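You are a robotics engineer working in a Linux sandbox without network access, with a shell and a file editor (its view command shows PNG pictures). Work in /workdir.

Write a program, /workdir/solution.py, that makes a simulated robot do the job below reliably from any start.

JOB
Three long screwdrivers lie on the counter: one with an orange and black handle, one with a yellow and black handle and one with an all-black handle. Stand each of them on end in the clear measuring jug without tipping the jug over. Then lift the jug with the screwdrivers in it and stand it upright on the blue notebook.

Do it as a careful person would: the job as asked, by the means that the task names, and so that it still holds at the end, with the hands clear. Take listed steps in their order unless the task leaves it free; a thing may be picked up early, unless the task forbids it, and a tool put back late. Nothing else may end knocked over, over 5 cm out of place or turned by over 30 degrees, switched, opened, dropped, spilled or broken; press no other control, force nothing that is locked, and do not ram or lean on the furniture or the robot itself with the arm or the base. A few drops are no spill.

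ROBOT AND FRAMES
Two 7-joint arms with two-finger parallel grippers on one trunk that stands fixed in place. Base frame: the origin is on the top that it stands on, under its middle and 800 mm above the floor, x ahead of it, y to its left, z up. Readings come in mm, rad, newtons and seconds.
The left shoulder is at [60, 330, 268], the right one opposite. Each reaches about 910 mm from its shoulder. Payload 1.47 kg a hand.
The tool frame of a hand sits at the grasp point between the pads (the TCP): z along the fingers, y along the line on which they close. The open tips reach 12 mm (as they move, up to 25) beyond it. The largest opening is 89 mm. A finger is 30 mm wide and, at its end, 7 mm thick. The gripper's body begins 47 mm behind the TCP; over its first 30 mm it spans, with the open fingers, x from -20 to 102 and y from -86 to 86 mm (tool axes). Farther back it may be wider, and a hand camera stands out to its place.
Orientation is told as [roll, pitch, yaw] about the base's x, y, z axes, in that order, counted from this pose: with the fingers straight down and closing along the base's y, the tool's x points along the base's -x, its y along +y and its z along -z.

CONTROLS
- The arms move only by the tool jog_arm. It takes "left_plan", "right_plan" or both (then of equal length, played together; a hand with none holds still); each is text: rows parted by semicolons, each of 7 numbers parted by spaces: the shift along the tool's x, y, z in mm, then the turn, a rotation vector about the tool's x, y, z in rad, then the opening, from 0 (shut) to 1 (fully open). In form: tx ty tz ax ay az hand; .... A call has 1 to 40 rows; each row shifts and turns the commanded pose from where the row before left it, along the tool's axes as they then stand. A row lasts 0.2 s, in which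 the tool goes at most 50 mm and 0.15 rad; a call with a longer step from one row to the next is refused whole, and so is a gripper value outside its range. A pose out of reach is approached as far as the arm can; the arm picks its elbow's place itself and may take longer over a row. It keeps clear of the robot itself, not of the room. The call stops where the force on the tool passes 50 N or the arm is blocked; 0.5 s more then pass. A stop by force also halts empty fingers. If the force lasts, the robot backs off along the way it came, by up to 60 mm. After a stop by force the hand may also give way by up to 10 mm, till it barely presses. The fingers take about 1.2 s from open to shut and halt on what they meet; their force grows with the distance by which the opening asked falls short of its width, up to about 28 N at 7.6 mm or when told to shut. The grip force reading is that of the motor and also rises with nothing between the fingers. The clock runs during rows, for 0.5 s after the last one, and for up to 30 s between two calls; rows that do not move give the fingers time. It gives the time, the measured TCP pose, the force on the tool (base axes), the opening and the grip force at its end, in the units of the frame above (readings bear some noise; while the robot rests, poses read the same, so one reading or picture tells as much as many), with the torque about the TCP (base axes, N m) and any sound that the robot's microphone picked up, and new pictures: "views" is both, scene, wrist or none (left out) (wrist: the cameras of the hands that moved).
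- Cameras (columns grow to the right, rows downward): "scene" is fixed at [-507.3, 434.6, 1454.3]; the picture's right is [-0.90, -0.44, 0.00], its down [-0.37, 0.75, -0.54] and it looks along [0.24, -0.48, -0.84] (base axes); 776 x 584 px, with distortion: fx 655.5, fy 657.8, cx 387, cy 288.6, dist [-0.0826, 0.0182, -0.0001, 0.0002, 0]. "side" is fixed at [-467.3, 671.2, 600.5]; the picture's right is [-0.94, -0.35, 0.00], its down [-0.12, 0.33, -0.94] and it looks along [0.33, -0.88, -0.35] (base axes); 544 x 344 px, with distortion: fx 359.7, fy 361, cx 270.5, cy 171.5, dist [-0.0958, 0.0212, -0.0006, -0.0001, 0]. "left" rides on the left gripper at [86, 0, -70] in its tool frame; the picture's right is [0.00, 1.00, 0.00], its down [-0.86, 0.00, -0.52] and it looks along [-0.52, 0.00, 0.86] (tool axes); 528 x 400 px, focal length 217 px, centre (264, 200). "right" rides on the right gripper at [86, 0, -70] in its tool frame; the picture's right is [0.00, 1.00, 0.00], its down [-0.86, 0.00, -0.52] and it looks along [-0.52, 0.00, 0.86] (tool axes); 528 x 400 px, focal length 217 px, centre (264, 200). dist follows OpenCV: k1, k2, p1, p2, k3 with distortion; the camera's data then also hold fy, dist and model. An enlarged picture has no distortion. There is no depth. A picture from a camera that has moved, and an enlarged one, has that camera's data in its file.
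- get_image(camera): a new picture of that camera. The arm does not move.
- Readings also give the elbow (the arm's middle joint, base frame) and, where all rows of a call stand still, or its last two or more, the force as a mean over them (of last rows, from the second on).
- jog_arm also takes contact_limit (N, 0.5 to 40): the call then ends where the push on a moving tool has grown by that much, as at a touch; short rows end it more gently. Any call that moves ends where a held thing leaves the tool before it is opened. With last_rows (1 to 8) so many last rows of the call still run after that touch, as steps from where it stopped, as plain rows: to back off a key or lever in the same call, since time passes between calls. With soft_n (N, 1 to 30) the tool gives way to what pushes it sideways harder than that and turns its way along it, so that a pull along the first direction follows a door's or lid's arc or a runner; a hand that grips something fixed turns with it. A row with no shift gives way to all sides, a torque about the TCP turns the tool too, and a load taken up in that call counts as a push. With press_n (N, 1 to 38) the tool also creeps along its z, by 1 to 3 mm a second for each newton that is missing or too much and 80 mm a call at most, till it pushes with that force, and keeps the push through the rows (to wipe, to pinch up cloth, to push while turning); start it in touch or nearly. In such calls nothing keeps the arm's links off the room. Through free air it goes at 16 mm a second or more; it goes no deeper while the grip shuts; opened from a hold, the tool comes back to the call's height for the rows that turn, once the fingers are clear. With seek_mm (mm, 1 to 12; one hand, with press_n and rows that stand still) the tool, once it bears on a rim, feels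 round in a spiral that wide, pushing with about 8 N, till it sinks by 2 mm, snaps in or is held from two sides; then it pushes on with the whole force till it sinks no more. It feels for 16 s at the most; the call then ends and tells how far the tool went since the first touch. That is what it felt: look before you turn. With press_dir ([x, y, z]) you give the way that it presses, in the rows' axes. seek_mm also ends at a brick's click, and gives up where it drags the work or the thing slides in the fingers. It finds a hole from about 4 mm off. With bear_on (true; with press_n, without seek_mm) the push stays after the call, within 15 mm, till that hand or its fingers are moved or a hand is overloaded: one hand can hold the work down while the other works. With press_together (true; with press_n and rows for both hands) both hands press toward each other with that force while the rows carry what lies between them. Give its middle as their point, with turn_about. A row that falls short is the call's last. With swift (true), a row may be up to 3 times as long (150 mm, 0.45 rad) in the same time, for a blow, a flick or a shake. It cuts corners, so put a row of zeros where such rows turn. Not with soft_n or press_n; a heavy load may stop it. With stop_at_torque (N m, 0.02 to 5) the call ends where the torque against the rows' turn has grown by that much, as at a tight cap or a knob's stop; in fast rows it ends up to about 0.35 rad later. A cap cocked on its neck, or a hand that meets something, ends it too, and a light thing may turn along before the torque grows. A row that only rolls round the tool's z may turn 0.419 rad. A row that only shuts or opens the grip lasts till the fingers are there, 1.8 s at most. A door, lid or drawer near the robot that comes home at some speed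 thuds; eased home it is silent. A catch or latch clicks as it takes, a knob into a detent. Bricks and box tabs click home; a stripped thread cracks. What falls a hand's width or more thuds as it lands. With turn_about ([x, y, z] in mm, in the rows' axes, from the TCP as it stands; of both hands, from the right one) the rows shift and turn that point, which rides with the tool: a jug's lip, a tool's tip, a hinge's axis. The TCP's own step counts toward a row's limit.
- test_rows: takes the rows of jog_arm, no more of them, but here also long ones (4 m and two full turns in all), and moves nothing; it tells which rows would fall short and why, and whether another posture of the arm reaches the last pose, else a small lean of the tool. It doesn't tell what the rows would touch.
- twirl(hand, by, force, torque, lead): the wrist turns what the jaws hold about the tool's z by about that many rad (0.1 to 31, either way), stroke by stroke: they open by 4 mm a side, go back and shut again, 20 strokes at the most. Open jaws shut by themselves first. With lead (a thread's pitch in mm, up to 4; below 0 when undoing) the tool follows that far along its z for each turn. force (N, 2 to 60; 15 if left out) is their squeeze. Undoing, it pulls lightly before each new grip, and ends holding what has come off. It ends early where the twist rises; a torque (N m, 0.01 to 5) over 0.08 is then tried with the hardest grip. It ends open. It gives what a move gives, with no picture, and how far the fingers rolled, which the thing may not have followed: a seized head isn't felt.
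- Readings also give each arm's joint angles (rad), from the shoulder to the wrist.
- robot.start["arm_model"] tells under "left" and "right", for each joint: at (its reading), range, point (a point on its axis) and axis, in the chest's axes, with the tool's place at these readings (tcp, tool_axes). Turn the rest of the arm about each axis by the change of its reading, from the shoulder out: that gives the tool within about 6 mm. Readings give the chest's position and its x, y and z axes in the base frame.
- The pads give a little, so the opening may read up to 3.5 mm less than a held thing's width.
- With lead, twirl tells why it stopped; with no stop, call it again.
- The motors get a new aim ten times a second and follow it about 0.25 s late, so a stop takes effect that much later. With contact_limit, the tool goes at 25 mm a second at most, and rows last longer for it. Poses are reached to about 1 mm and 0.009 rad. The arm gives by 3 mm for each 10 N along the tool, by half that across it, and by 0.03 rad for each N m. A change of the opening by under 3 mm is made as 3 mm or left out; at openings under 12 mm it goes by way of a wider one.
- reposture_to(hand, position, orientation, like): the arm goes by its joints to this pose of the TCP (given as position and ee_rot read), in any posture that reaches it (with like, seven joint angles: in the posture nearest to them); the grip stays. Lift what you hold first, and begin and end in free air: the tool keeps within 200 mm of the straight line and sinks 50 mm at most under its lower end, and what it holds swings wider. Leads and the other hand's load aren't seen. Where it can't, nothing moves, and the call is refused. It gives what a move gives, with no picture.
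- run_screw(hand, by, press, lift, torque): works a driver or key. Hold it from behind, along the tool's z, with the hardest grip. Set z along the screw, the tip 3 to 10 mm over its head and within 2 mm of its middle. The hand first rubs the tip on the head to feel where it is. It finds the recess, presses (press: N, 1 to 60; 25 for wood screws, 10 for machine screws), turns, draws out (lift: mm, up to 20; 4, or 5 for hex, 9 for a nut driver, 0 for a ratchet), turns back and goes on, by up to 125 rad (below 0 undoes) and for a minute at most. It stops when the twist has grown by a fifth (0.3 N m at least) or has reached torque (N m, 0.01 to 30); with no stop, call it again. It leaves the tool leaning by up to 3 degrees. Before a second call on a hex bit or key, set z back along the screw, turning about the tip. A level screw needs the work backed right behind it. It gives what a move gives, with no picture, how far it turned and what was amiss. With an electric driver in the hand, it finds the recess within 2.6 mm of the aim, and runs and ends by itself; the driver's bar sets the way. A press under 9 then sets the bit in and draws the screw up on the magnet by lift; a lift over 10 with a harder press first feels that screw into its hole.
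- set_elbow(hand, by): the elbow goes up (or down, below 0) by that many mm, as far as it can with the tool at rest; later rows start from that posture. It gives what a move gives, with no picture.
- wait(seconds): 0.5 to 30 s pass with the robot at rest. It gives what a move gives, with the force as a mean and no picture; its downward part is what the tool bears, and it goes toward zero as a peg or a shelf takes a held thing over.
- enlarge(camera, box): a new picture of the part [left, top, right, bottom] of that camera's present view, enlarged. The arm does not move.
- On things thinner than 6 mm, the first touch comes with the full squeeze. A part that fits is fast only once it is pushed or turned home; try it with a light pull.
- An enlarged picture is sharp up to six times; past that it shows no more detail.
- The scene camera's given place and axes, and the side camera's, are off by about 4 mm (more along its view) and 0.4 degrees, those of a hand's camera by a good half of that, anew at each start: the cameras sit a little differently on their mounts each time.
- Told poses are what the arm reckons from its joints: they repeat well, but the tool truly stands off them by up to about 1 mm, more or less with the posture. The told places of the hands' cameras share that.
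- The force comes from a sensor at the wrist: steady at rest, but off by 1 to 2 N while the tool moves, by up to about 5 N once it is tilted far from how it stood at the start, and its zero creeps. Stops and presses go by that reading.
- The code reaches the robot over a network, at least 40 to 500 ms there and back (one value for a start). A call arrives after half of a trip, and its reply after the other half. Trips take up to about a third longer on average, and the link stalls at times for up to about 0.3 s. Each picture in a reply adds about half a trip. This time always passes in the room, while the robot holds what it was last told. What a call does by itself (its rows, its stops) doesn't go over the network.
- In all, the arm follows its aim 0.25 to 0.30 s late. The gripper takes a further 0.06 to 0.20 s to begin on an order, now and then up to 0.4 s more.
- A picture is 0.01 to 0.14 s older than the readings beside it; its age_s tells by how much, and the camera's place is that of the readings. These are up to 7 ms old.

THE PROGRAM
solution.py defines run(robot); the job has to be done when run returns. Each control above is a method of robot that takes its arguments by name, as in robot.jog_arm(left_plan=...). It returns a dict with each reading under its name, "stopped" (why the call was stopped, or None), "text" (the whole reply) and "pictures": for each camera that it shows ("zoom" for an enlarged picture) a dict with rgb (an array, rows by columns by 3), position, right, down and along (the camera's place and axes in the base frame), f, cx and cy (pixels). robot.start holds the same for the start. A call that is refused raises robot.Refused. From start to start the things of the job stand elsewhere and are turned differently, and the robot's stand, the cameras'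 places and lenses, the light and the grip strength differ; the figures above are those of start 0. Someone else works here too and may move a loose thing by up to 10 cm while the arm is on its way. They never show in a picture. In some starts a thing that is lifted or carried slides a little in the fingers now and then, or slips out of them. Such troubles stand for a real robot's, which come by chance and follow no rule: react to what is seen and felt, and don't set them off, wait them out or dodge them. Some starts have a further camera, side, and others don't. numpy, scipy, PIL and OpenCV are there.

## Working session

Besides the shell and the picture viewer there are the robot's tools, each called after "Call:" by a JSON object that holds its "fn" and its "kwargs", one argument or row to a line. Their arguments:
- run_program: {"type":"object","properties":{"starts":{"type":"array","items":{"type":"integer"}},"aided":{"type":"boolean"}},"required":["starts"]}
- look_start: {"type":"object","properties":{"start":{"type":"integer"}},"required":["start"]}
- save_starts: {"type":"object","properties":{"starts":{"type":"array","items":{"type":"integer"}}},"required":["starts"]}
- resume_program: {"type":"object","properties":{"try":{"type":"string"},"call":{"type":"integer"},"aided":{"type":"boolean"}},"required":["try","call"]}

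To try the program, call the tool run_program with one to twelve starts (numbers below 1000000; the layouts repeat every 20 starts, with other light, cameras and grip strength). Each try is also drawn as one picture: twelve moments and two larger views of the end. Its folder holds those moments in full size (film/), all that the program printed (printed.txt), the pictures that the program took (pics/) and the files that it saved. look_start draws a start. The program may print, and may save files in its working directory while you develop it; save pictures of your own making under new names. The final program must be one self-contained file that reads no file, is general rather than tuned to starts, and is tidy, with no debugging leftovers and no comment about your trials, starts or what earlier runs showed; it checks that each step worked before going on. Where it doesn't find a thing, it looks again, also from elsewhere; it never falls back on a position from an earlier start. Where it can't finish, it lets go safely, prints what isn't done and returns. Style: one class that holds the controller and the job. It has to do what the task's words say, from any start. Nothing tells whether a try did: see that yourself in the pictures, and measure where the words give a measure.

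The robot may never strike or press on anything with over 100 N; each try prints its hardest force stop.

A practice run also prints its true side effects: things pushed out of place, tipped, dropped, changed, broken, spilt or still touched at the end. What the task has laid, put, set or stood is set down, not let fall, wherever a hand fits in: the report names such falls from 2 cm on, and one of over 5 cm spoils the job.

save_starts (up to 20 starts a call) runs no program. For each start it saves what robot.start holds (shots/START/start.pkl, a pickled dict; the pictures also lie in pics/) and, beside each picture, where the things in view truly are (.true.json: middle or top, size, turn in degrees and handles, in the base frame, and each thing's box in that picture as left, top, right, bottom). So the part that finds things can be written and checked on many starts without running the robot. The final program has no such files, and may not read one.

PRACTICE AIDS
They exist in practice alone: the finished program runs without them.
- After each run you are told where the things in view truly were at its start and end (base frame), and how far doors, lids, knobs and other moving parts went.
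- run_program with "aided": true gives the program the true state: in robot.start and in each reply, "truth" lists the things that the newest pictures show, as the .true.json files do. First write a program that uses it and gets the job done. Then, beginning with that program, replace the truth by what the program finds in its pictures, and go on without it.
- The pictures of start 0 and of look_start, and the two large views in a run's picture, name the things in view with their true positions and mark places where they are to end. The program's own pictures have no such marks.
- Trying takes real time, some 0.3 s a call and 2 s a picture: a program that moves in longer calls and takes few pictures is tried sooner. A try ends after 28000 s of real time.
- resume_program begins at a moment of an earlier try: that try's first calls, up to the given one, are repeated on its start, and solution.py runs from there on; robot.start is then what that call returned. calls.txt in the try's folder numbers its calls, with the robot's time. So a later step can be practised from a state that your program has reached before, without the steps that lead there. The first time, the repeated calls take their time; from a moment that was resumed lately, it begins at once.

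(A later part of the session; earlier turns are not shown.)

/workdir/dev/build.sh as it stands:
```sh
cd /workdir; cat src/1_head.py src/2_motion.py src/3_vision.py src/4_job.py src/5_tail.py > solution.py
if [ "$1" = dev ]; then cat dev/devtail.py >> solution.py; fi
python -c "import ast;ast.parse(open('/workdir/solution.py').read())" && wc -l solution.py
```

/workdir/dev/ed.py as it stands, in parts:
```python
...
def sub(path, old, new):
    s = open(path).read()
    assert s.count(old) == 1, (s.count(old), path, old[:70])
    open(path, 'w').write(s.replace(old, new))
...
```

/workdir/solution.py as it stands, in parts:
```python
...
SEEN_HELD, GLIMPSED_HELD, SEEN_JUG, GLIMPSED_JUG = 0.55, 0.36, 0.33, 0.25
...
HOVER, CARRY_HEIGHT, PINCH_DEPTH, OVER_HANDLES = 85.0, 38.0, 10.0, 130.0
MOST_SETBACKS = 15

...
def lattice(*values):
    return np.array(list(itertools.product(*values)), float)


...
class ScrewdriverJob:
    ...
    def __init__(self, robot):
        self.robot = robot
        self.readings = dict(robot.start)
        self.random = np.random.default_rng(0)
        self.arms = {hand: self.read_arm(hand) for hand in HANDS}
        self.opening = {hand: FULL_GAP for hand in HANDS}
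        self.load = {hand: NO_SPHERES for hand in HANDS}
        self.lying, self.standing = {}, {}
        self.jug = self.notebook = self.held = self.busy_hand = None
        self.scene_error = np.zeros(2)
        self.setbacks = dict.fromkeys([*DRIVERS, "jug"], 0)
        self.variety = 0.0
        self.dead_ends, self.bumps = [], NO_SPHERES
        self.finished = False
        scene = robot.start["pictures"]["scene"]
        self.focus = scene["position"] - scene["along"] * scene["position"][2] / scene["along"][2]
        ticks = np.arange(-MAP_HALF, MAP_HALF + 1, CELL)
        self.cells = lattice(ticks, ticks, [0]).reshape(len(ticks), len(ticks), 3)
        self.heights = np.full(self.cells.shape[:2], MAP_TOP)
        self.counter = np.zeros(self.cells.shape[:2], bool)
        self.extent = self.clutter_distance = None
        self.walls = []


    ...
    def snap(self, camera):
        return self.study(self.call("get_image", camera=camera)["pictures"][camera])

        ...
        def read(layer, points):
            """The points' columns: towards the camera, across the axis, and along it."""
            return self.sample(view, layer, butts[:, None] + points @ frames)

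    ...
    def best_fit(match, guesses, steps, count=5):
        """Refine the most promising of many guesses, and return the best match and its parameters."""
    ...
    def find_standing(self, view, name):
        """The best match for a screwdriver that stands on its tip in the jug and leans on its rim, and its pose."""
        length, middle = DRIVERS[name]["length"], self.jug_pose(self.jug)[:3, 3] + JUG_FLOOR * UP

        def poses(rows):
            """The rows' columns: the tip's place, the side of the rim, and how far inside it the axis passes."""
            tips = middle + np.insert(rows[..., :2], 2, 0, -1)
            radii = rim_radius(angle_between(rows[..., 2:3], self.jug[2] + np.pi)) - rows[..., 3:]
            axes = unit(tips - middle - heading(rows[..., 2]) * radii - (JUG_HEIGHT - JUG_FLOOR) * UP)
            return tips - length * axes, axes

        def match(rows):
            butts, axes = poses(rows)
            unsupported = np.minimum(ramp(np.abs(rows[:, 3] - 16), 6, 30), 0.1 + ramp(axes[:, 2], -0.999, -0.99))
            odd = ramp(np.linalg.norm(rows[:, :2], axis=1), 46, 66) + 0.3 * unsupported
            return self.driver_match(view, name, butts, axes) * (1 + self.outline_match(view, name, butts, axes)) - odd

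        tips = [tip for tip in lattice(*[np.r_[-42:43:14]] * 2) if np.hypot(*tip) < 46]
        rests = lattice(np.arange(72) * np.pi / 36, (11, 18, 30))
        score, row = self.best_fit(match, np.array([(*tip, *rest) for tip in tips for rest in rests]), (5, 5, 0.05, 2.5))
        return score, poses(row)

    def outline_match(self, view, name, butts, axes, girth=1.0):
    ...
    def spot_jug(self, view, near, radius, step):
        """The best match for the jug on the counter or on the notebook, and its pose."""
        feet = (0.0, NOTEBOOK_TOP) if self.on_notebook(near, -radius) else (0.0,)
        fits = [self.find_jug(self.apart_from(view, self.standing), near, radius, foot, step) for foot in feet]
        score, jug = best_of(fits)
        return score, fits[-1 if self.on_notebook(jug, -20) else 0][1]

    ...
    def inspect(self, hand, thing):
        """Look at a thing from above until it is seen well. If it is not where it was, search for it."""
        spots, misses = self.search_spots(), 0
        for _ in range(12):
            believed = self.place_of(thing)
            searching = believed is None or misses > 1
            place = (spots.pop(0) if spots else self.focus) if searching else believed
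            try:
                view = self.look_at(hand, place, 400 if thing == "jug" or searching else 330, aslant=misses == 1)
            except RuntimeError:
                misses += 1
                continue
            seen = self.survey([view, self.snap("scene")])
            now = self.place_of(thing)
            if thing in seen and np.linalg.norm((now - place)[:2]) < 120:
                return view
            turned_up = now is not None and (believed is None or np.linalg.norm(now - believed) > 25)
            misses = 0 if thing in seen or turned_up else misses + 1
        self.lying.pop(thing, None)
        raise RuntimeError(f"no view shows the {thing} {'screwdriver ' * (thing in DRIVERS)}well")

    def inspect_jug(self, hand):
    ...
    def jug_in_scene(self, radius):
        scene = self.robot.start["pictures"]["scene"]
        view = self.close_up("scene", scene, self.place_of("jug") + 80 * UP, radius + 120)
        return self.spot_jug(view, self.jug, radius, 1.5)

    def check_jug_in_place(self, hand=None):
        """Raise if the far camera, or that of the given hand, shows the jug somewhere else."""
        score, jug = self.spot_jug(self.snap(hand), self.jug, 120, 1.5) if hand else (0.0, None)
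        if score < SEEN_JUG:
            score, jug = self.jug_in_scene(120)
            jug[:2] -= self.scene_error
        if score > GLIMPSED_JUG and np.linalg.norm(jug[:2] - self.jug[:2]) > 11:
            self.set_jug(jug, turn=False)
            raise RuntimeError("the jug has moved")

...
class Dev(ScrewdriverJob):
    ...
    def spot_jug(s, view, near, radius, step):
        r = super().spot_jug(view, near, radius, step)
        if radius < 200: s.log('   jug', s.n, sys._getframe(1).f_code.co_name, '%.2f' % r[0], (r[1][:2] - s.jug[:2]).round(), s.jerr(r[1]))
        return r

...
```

```bash
cd /workdir; sed -n 300,580p src/4_job.py; cat src/5_tail.py; cat dev/devtail.py
```

```text
        leg = legs[self.travel_to_best(hand, self.ranked(hand, legs, costs, spheres))]
        self.glide(hand, leg[:2], step=15, touch=4)
        self.lower(hand, self.pose(hand)[2, 3] - leg[2, 2, 3] + 4, 2)
        self.lying[name] = carried(self.pose(hand), held)
        self.let_go(hand, PICK_GAPS[0])
        self.glide(hand, leg[:1])

    # ------------------------------------------------------------------ standing it in the jug

    def crowding(self, hand, circle):
        """The cost of letting the next handle lean on each side of the rim, given the best sides for the later ones.

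        The handles must keep apart and leave a part of the rim free, and the last should come nearest the arm.
        """
        foot = self.place_of("jug")
        taken = [[bearing(butt - foot)] for butt, _ in self.standing.values()]
        sides = lattice(*taken, *[circle] * (len(DRIVERS) - len(taken)))
        pinches = self.jug[2] + np.radians(np.r_[40:111:10, -110:-39:10])
        free = angle_between(sides[..., None], pinches).min(1).max(1)
        far = ramp(angle_between(sides, bearing(self.arms[hand]["shoulder"] - foot)), 0.6, 2.4)
        costs = (4 * ramp(free, 1.55, 0.8) + 3 * ramp(angle_between(sides, np.roll(sides, 1, 1)), 1.5, 0.7).sum(1)
                 + 0.7 * ramp(angle_between(sides, self.jug[2] + np.pi), 0.7, 0.3).sum(1)
                 + far @ (np.array([0, 1.5, 3]) * (np.arange(len(DRIVERS)) > len(taken))))
        return costs.reshape(len(circle), -1).min(1)

    def stances(self, hand, name):
        """The best few poses on the jug's floor for each side of the rim: sides, tips, axes and costs."""
        circle, foot, end = np.arange(24) * np.pi / 12, self.jug_pose(self.jug)[:3, 3], DRIVERS[name]["end"]
        sides, offsets, skews, leans = lattice(circle, (-8, 1, 10, 20), (0, -14, 14), (23, 33)).T
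        outward = heading(sides)
        tips = foot + JUG_FLOOR * UP + offsets[:, None] * outward + skews[:, None] * np.cross(UP, outward)
        axes = unit(tips - (foot + JUG_HEIGHT * UP + leans[:, None] * outward))
        way_down = np.insert(tips[:, None] + np.r_[30:240:6][:, None] * UP, 3, end, -1)
        costs = (np.interp(sides, circle, self.crowding(hand, circle)) + np.abs(offsets - 10) / 25
                 + np.abs(skews) / 30 + (33 - leans) / 20 + np.where(leans - offsets < 3 * end, np.inf, 0)
                 + 2.5 * ramp(self.room_gaps(hand, way_down, low=True).min(1), 16, -4)
                 + 3 * ramp(sphere_gaps(way_down, self.bumps).min(1), 16, 0))
        best = np.argsort(costs.reshape(len(circle), -1))[:, :5] + np.arange(0, len(costs), len(costs) // 24)[:, None]
        return [values[best.ravel()] for values in (sides, tips, axes, costs)]

    def insertions(self, hand, name, held, batches=10):
        """Ways to stand a held screwdriver in the jug: legs (straight down to the floor), and their ranking."""
        foot, turns = self.jug_pose(self.jug)[:3, 3], np.arange(24) * np.pi / 12
        sides, tips, axes, costs = (np.repeat(values, len(turns), 0) for values in self.stances(hand, name))
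        spins = np.resize(turns, len(sides))
        in_hand = make_pose(held[0] + DRIVERS[name]["length"] * held[1], held[1], UP)
        poses = make_pose(tips, axes, heading(sides + spins)) @ np.linalg.inv(in_hand)
        reaching = angle_between(sides + spins, bearing(foot - self.arms[hand]["shoulder"]))
        fingers = self.tool_clearance(hand, poses, self.hand_spheres(RELEASE_GAP))
        costs += 0.4 * np.abs(np.sin(spins)) + 1.5 * ramp(reaching, 0.7, 2.5) + 3 * ramp(fingers, 14, 0)
        keep = np.argsort(np.where(fingers > 3, costs, np.inf))[:min(600, (fingers > 3).sum())]
        if not len(keep):
            return None, []
        poses, costs = poses[keep], costs[keep]
        top = max([JUG_HEIGHT] + [butt[2] - foot[2] for butt, _ in self.standing.values()]) + 25
        legs = np.stack([shifted(poses, height * UP) for height in np.linspace(top, 0, 7)], 1)
        handle, shaft = np.split(self.driver_spheres(name, held), [HANDLE_SPHERES])
        spheres = np.vstack([self.hand_spheres(34), handle])
        leaving = self.tool_clearance(hand, self.way_out(poses), self.hand_spheres(RELEASE_GAP))
        clearance = np.minimum(self.tool_clearance(hand, legs, spheres).min(1), leaving.min(0))
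        brushing = self.room_gaps(hand, placed(legs, shaft), low=True).min((1, 2))
        costs += 2 * ramp(clearance, 10, 0) + 1.5 * ramp(brushing, 6, -8)
        costs[clearance < 3] = np.inf
        return legs, self.ranked(hand, legs, costs, np.vstack([spheres, shaft]), batches, 0.2)

    @staticmethod
    def way_out(pose):
        """The poses through which the open hand leaves a standing screwdriver."""
        steps = ((2, 0), (12, 45), (60, 70))
        return np.array([shifted(pose, rise * UP - back * pose[..., :3, 2]) for rise, back in steps])

    def bring_over_jug(self):
        """Carry the held screwdriver over the jug, aiming anew if it slides. Returns the leg down to the floor."""
        slide = self.measure_held()
        for tolerance in (9, 13, 18):
            legs, options = self.insertions(*self.held)
            if slide is None or not options:
                break
            leg = legs[self.travel_to_best(self.held[0], options)]
            slide = self.measure_held()
            if slide is not None and slide < tolerance:
                return leg
        name = self.held[1]
        self.lay_down()
        raise RuntimeError(f"the {name} screwdriver has to be taken anew")

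    def stand_in_jug(self):
        leg = self.bring_over_jug()
        hand, name, held = self.held
        self.check_jug_in_place()
        try:
            nearly = self.glide(hand, [leg[0], shifted(leg[-1], 35 * UP)], step=8, touch=4)
            landed = nearly and self.lower(hand, 35 + 18, 1.5)
            self.check_grip()
            if not landed:
                self.bumps = np.vstack([self.bumps, placed(self.pose(hand), self.load[hand][-1:])])
                raise RuntimeError(f"the {name} screwdriver does not land on the jug's floor")
            self.check_jug_in_place()
        except RuntimeError:
            self.glide(hand, leg[:1], step=10)
            raise
        self.standing[name] = carried(self.pose(hand), held)
        self.let_go(hand, RELEASE_GAP)
        self.glide(hand, self.way_out(self.pose(hand)), step=10)
        self.inspect_jug(hand)
        if name not in self.standing:
            raise RuntimeError(f"the {name} screwdriver has not stayed in the jug")

    # ------------------------------------------------------------------ the jug

    def pinches(self, hand):
        """Ways to pinch the jug's wall: legs (above the rim, on it) and their costs."""
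        sides, tilts, flips = lattice(np.arange(36) * np.pi / 18, (0, -0.3, 0.3, -0.55, 0.55), (1, -1)).T
        outward, foot = heading(sides), self.jug_pose(self.jug)[:3, 3]
        along_rim, up_wall = np.cross(UP, outward), unit(UP + outward * (RIM_RADIUS - FOOT_RADIUS) / JUG_HEIGHT)
        pointing = np.sin(tilts)[:, None] * along_rim - np.cos(tilts)[:, None] * up_wall
        poses = make_pose(foot + (RIM_RADIUS - 1) * outward + JUG_HEIGHT * UP - PINCH_DEPTH * up_wall
                          - pointing * 8 * np.abs(tilts)[:, None], pointing, flips[:, None] * along_rim)
        ways = np.stack([shifted(poses, height * up_wall) for height in np.linspace(0, OVER_HANDLES, 7)], 1)
        clearance = self.tool_clearance(hand, ways, self.hand_spheres(PINCH_GAP)).min(1)
        weights = sum((butt + 70 * axis - foot) / 5 for butt, axis in self.standing.values())
        from_handle = np.degrees(angle_between(sides, self.jug[2]))
        costs = (2 * np.abs(tilts) + 4 * ramp(clearance, 9, 0) + np.abs(along_rim @ weights) / 10
                 + 2 * ramp(from_handle, 45, 30) + 4 * ramp(from_handle, 125, 155))
        return ways[:, [-1, 0]], np.where(clearance > 1, costs, np.inf)

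    def carries(self, hand, pinch):
        """Ways to carry the jug from a pinch to the notebook: legs (lifted, ..., set down) and their costs."""
        start = self.jug_pose(self.jug)
        turns, along, across, bows = lattice(np.radians(np.r_[-180:181:30]), (-12, 0, 12), (-30, 0, 30),
                                             (0, -130, 130)).T
        middles = (np.r_[self.notebook[:2], NOTEBOOK_TOP] + along[:, None] * heading(self.notebook[2])
                   + across[:, None] * heading(self.notebook[2] + np.pi / 2))
        way = (middles - start[:3, 3]) * [1, 1, 0]
        bends = bows[:, None] * np.cross(UP, unit(way))
        jugs = [make_pose([*self.jug[:2], CARRY_HEIGHT] + share * way + np.sin(share * np.pi) * bends, UP,
                          heading(self.jug[2] + share * turns)) for share in np.linspace(0, 1, 7)]
        jugs.append(make_pose(middles, UP, heading(self.jug[2] + turns)))
        legs = np.stack(jugs, 1) @ np.linalg.inv(start) @ pinch
        spheres = np.vstack([self.hand_spheres(PINCH_GAP), placed(np.linalg.inv(pinch), self.jug_spheres())])
        clearance = self.tool_clearance(hand, legs, spheres, ("jug",), True)
        clearance = clearance[:, 1:].min(1) - np.minimum(clearance[:, 0] - 8, 0)
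        stretch = np.linalg.norm(legs[..., :3, 3] - 270 * legs[..., :3, 2] - self.arms[hand]["shoulder"], axis=-1)
        costs = (0.5 * np.abs(turns) + np.abs(along) / 12 + np.abs(across) / 40 + np.abs(bows) / 100
                 + 3 * ramp(clearance, 30, 0) + 6 * ramp(stretch.max(1), 670, 790))
        return legs, np.where(clearance > 4, costs, np.inf)

    def move_jug(self, hand):
        ways, pinch_costs = self.pinches(hand)
        legs, costs = [], []
        for index in np.argsort(pinch_costs)[:min(40, np.isfinite(pinch_costs).sum())]:
            carries, carry_costs = self.carries(hand, ways[index, 1])
            for best in np.argsort(carry_costs)[:20]:
                legs.append([*ways[index], *carries[best], shifted(carries[best, -1], OVER_HANDLES * UP)])
                costs.append(pinch_costs[index] + carry_costs[best])
        self.set_opening(hand, PINCH_GAP)
        options = self.ranked(hand, np.array(legs), np.array(costs), self.hand_spheres(PINCH_GAP), 20, 0.2)
        leg = legs[self.travel_to_best(hand, options)]
        self.check_jug_in_place(hand)
        way_up = np.linalg.inv(leg[1]) @ leg[0]
        try:
            if not self.glide(hand, leg[:2], step=5, touch=2.5):
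                self.dead_ends.append(leg[1])
                raise RuntimeError("the fingers meet the jug's rim")
            self.carry_jug(hand, leg[2:-2])
        finally:
            self.set_opening(hand, PINCH_GAP)
            self.glide(hand, [self.pose(hand) @ way_up], step=10)

    def carry_jug(self, hand, way):
        """Shut the fingers on the wall, carry the jug over the notebook, and stand it down wherever the way ends."""
        in_hand = np.linalg.inv(self.pose(hand)) @ self.jug_pose(self.jug)
        empty = self.borne_weight(hand)

        def note_jug():
            pose = self.pose(hand) @ in_hand
            self.set_jug(np.array([*pose[:2, 3], bearing(pose[:3, 0]), pose[2, 3]]))

        self.set_opening(hand, 0.0)
        try:
            if not self.glide(hand, way[:1], step=5) or self.borne_weight(hand) - empty < 2.0:
                raise RuntimeError("the jug does not come up")
            for _ in range(3):
                if not self.glide(hand, way[1:], step=12):
                    raise RuntimeError("the jug has slipped or met something")
                note_jug()
                if not self.notebook_has_moved(hand):
                    break
                legs, costs = self.carries(hand, self.pose(hand))
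                costs += self.follow(hand, legs, np.tile(self.joints(hand), (len(legs), 1)), self.tool_spheres(hand))
                if np.isinf(costs.min()):
                    raise RuntimeError("the notebook has moved out of reach")
                way = legs[costs.argmin(), :-1]
        finally:
            weight = self.borne_weight(hand) - empty
            if weight > 1.0:
                self.lower(hand, (self.pose(hand) @ in_hand)[2, 3] + 4, weight)
            note_jug()
            self.set_jug(np.r_[self.jug[:3], NOTEBOOK_TOP * self.on_notebook(self.jug, 0)])

    def notebook_has_moved(self, hand):
        """Look for the notebook under the carried jug, and note its new place if it has one."""
        for camera in (hand, "scene"):
            score, notebook = self.find_notebook(self.apart_from(self.snap(camera), self.standing))
            if score > SEEN_NOTEBOOK:
                moved = np.linalg.norm(notebook[:2] - self.notebook[:2]) > 25
                self.notebook = notebook if moved else self.notebook
                return moved
        return False

    # ------------------------------------------------------------------ the job

    def jug_is_placed(self):
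        return self.jug is not None and bool(self.on_notebook(self.jug, FOOT_RADIUS))

    def next_task(self):
        """The next screwdriver (first those that gave least trouble, then the most hemmed in), or the jug."""
        def order(name):
            if name not in self.lying or self.jug is None:
                return self.setbacks[name] // 2, np.inf
            room = [np.linalg.norm((self.place_of(name) - arm["shoulder"])[:2]) - 40 for arm in self.arms.values()]
            return self.setbacks[name] // 2, min(*room, np.linalg.norm(self.place_of(name)[:2] - self.jug[:2]))

        waiting = [name for name in DRIVERS if name not in self.standing]
        return self.held[1] if self.held else min(waiting, key=order, default="jug")

    def handle_driver(self, name):
        if self.held and not self.is_gripping(self.held[0]):
            self.let_go(self.held[0], RELEASE_GAP)
        if self.held and self.setbacks[name] % 3 == 0:
            self.lay_down()
        if self.held:
            self.inspect_jug(self.held[0])
        else:
            hand = self.take_hand(name, self.setbacks[name] // 3)
            if not self.standing or name not in self.lying:
                self.inspect_jug(hand)
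            if name in self.standing:
                return
            self.pick_up(hand, name)
        self.stand_in_jug()

    def handle_jug(self):
        hand = self.take_hand("notebook", self.setbacks["jug"] // 3)
        self.inspect(hand, "notebook")
        self.inspect_jug(hand)
        if len(self.standing) == len(DRIVERS) and not self.jug_is_placed():
            self.move_jug(hand)
            self.set_opening(hand, FULL_GAP)
            self.inspect_jug(hand)
        self.finished = len(self.standing) == len(DRIVERS) and self.jug_is_placed()
        if not self.finished:
            raise RuntimeError("the jug with all three screwdrivers is not seen on the notebook")

    def attempt(self, step, *arguments):
        """Run a step, and tell whether it went through."""
        try:
            step(*arguments)
        except (RuntimeError, self.robot.Refused) as trouble:
            print(f"Setback: {trouble}.")
            return False
        return True

    def run(self):
        pictures = self.robot.start["pictures"]
        in_sight = self.attempt(self.survey, [self.study(pictures[camera]) for camera in (*HANDS, "scene")])
        while in_sight and not self.finished and max(self.setbacks.values()) < MOST_SETBACKS:
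            task = self.next_task()
            self.variety = min(0.4 * self.setbacks[task], 2.0)
            if not (self.attempt(self.handle_jug) if task == "jug" else self.attempt(self.handle_driver, task)):
                self.setbacks[task] += 1
        for _ in range(3):
            if self.held:
                self.attempt(self.lay_down)
        for name in DRIVERS:
            if name not in self.standing:
                print(f"Not done: the {name} screwdriver does not stand in the jug.")
        print("Done." if self.finished else "Not done: the filled jug has not been seen standing on the notebook.")


def run(robot):
    ScrewdriverJob(robot).run()


import pickle, sys, time, traceback
np.set_printoptions(precision=1, suppress=True, linewidth=200)
TN = {'orange': 'cross screwdriver', 'yellow': 'flat screwdriver', 'black': 'nut driver'}


class Dev(ScrewdriverJob):
    def __init__(s, robot):
        s.logf = open('log.txt', 'w'); s.n = 0; s.T = {}; s.metas = []; s.fresh = set()
        super().__init__(robot); s.note(robot.start)

    def log(s, *a):
        print(*a, file=s.logf, flush=True)

    def note(s, rep):
        if rep.get('truth'):
            s.fresh = {t['name'] for t in rep['truth']}
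            s.T.update({t['name']: t for t in rep['truth']})

    def tdriver(s, n):
        t = s.T[TN[n]]; c = np.array(t['centre'], float); d = unit(c - np.array(t['handles'][0]))
        return c - d * DRIVERS[n]['length'] / 2, d

    def tjug(s):
        t = s.T['measuring jug']; y = np.radians(t['yaw'])
        return np.array([t['centre'][0] - 15 * np.cos(y), t['centre'][1] - 15 * np.sin(y), y, t['foot_top_z'][0]])

    def derr(s, n, d):
        if TN[n] not in s.T: return ''
        B, A = s.tdriver(n); L = DRIVERS[n]['length']
        return '[%s grip %s tip %s %s]' % (n, (B + 50 * A - d[0] - 50 * d[1]).round(), (B + L * A - d[0] - L * d[1]).round(), '' if TN[n] in s.fresh else 'old')

    def jerr(s, j):
        if 'measuring jug' not in s.T: return ''
        J = s.tjug(); return '[jug %s yaw %.0f z %.0f/%.0f tilt %s]' % ((J[:2] - j[:2]).round(), np.degrees(angle_between(J[2], j[2])), j[3], J[3], s.T['measuring jug']['tilt'])

    def call(s, control, **k):
        s.n += 1
        chain = [f.name for f in traceback.extract_stack()[:-1] if f.name not in ('call', 'play', 'run', 'attempt', 'logged', 'travel', 'stride', 'travel_to_best', 'snap', '<module>')]
        try:
            rep = super().call(control, **k)
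        except s.robot.Refused as e:
            s.log(s.n, control, 'REFUSED', str(e)[:100], s.joints(k['hand']).round(2).tolist() if 'like' in k else '', np.round(k.get('like', 0), 2).tolist()); raise
        s.note(rep)
        h = k.get('hand') or ('left' if 'left_plan' in k else 'right' if 'right_plan' in k else None)
        if h:
            x = ' dq %.2f' % np.abs(s.joints(h) - k['like']).max() if 'like' in k else ' rows %d lim %s' % (k[h + '_plan'].count(';') + 1, k.get('contact_limit'))
            s.log(s.n, control[:3], h[0], '/'.join(chain[-2:]), s.pose(h)[:3, 3].round(), 'gap', s.gap(h), 'F', rep[h + '_wrist_force'], 'T', rep[h + '_torque'], x, ('STOP ' + rep['stopped'][:110].replace('the force on the tool changed by as much as was asked; the commanded pose', 'TOUCH')) if rep['stopped'] else '', *[(a, rep[a]) for a in rep if 'sound' in a or 'leant' in a or 'heard' in a or 'microphone' in a])
            if 'like' in k and np.abs(s.joints(h) - k['like']).max() > .2: s.log('   DEVIATES', np.round(k['like'], 2).tolist(), s.joints(h).round(2).tolist())
        elif control == 'wait':
            s.log(s.n, 'wait', rep['left_wrist_force'], rep['left_torque'], rep['right_wrist_force'], rep['right_torque'])
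        for c, p in (rep.get('pictures') or {}).items():
            pickle.dump(dict(pic={**p, 'rgb': cv2.imencode('.png', p['rgb'])[1]}, why=chain[-2:], cam=k.get('camera'), T=s.T, fresh=s.fresh,
                             readings={a: b for a, b in s.readings.items() if a not in ('pictures', 'truth', 'text')},
                             lying=s.lying, standing=s.standing, jug=s.jug, notebook=s.notebook, held=s.held, extent=s.extent), open('v%03d.pkl' % s.n, 'wb'))
        return rep

    def survey(s, views):
        seen = super().survey(views)
        s.log('   survey', s.n, sorted(seen), *[s.derr(*i) for i in s.lying.items()], s.jerr(s.jug) if s.jug is not None else 'nojug',
              'nb', None if s.notebook is None or 'notebook' not in s.T else (s.T['notebook']['centre'][:2] - s.notebook[:2]).round(), [round(w[1]) for w in s.walls])
        return seen

    def find_standing(s, view, name):
        r = super().find_standing(view, name); tip = r[1][0] + DRIVERS[name]['length'] * r[1][1]
        s.log('   standing', s.n, '%.2f' % r[0], s.derr(name, r[1]), 'side %.0f lean %.0f tip %s' % (np.degrees(bearing(r[1][0] - s.place_of('jug'))), np.degrees(np.arccos(-r[1][1][2])), (tip[:2] - s.jug[:2]).round())); return r

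    def inspect_jug(s, hand):
        super().inspect_jug(hand); s.log('   in jug', list(s.standing))

    def find_lying(s, view, name):
        r = super().find_lying(view, name); who = sys._getframe(1).f_code.co_name
        if who != 'survey': s.log('   lying', s.n, who, '%.2f' % r[0], s.derr(name, r[1]), 'change', (r[1][0] - s.lying[name][0]).round() if name in s.lying else '')
        return r

    def find_held(s, view):
        r = super().find_held(view); _, n, (b, a) = s.held; c = r[1][0] - b + DRIVERS[n]['length'] * (r[1][1] - a)
        s.log('   held', s.n, '%.2f' % r[0], 'flip %+d' % np.sign(a[0]), 'slant %.0f' % np.degrees(np.arccos(a[2])), 'tip change %.0f along %.0f' % (np.linalg.norm(c), c @ a)); return r

    def find_notebook(s, view):
        r = super().find_notebook(view)
        if sys._getframe(1).f_code.co_name != 'survey': s.log('   notebook', s.n, '%.2f' % r[0], (r[1][:2] - s.notebook[:2]).round())
        return r

    def spot_jug(s, view, near, radius, step):
        r = super().spot_jug(view, near, radius, step)
        if radius < 200: s.log('   jug', s.n, sys._getframe(1).f_code.co_name, '%.2f' % r[0], (r[1][:2] - s.jug[:2]).round(), s.jerr(r[1]))
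        return r

    def travel_to_best(s, hand, options):
        s.log('   plan', sys._getframe(1).f_code.co_name, len(options), [round(float(o[0]), 1) for o in options[:3]])
        return super().travel_to_best(hand, options)

    def attempt(s, step, *a):
        s.log('TASK', step.__name__, a[0] if a and isinstance(a[0], str) else '', s.n)
        def logged(*a):
            try: step(*a)
            except Exception as e:
                s.log('SETBACK', repr(e)); raise
        return super().attempt(logged, *a)


def run(robot):
    t = time.time(); job = Dev(robot); job.run(); print('calls', job.n, 'clock', job.readings['clock'], 'real %.0f' % (time.time() - t))
```

```bash
cd /workdir; cp -r src src_v5; cat dev/ed.py; python - <<'E'
import sys; sys.path.insert(0,'dev')
from ed import *
sub(J,'''        score, jug = self.spot_jug(self.snap(hand), self.jug, 120, 1.5) if hand else (0.0, None)
        if score < SEEN_JUG:
            score, jug = self.jug_in_scene(120)
            jug[:2] -= self.scene_error
''','''        score, jug = self.spot_jug(self.snap(hand), self.jug, 120, 1.5) if hand else (0.0, self.jug)
        if score < SEEN_JUG:
            far_score, far_jug = self.jug_in_scene(120)
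            far_jug[:2] -= self.scene_error
            both_agree = np.linalg.norm(far_jug[:2] - jug[:2]) < 10
            score, jug = far_score + score * both_agree, far_jug
''')
sub(J,'''        self.lying.pop(thing, None)
        raise RuntimeError(f"no view shows''','''        self.lying.pop(thing, None)
        self.vain_searches += 1
        raise RuntimeError(f"no view shows''')
sub(J,'''        while in_sight and not self.finished and max(self.setbacks.values()) < MOST_SETBACKS:
''','''        while in_sight and not self.finished and self.is_worth_going_on():
''')
sub(J,'''    def next_task(self):''','''    def is_worth_going_on(self):
        return max(self.setbacks.values()) < MOST_SETBACKS and self.vain_searches < MOST_VAIN_SEARCHES

    def next_task(self):''')
sub(H,'MOST_SETBACKS = 15','MOST_SETBACKS, MOST_VAIN_SEARCHES = 15, 6')
sub(H,'''        self.variety = 0.0
''','''        self.vain_searches, self.variety = 0, 0.0
''')
sub(V,'''        rests = lattice(np.arange(72) * np.pi / 36, (11, 18, 30))
        score, row = self.best_fit(match, np.array([(*tip, *rest) for tip in tips for rest in rests]), (5, 5, 0.05, 2.5))
''','''        rests = lattice(np.arange(72) * np.pi / 36, (11, 18, 30))
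        guesses = np.array([(*tip, *rest) for tip in tips for rest in rests])
        score, row = self.best_fit(match, guesses, (5, 5, 0.05, 2.5))
''')
E
bash dev/build.sh; awk 'length>120 {print FILENAME": "FNR}' solution.py; bash dev/build.sh dev; sed -n 176,200p solution.py
```

```text
H, M, V, J = ('/workdir/src/%s.py' % n for n in ('1_head', '2_motion', '3_vision', '4_job'))
def sub(path, old, new):
    s = open(path).read()
    assert s.count(old) == 1, (s.count(old), path, old[:70])
    open(path, 'w').write(s.replace(old, new))
def block(path, start, end, new):
    s = open(path).read(); a = s.index(start); b = s.index(end, a + 1)
    open(path, 'w').write(s[:a] + new + s[b:])
1470 solution.py
1575 solution.py
    def __init__(self, robot):
        self.robot = robot
        self.readings = dict(robot.start)
        self.random = np.random.default_rng(0)
        self.arms = {hand: self.read_arm(hand) for hand in HANDS}
        self.opening = {hand: FULL_GAP for hand in HANDS}
        self.load = {hand: NO_SPHERES for hand in HANDS}
        self.lying, self.standing = {}, {}
        self.jug = self.notebook = self.held = self.busy_hand = None
        self.scene_error = np.zeros(2)
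        self.setbacks = dict.fromkeys([*DRIVERS, "jug"], 0)
        self.vain_searches, self.variety = 0, 0.0
        self.dead_ends, self.bumps = [], NO_SPHERES
        self.finished = False
        scene = robot.start["pictures"]["scene"]
        self.focus = scene["position"] - scene["along"] * scene["position"][2] / scene["along"][2]
        ticks = np.arange(-MAP_HALF, MAP_HALF + 1, CELL)
        self.cells = lattice(ticks, ticks, [0]).reshape(len(ticks), len(ticks), 3)
        self.heights = np.full(self.cells.shape[:2], MAP_TOP)
        self.counter = np.zeros(self.cells.shape[:2], bool)
        self.extent = self.clutter_distance = None
        self.walls = []


    # ------------------------------------------------------------------ readings and kinematics
```

```bash
cd /workdir; python - <<'E'
s=open('src/1_head.py').read().rstrip('\n')+'\n'
open('src/1_head.py','w').write(s)
E
bash dev/build.sh dev; sed -n 196,201p solution.py; df -h /workdir | tail -1
```

```text
1574 solution.py
        self.extent = self.clutter_distance = None
        self.walls = []

    # ------------------------------------------------------------------ readings and kinematics

    def call(self, control, **arguments):
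/dev/vda        252G  4.9G   77G   6% /
```

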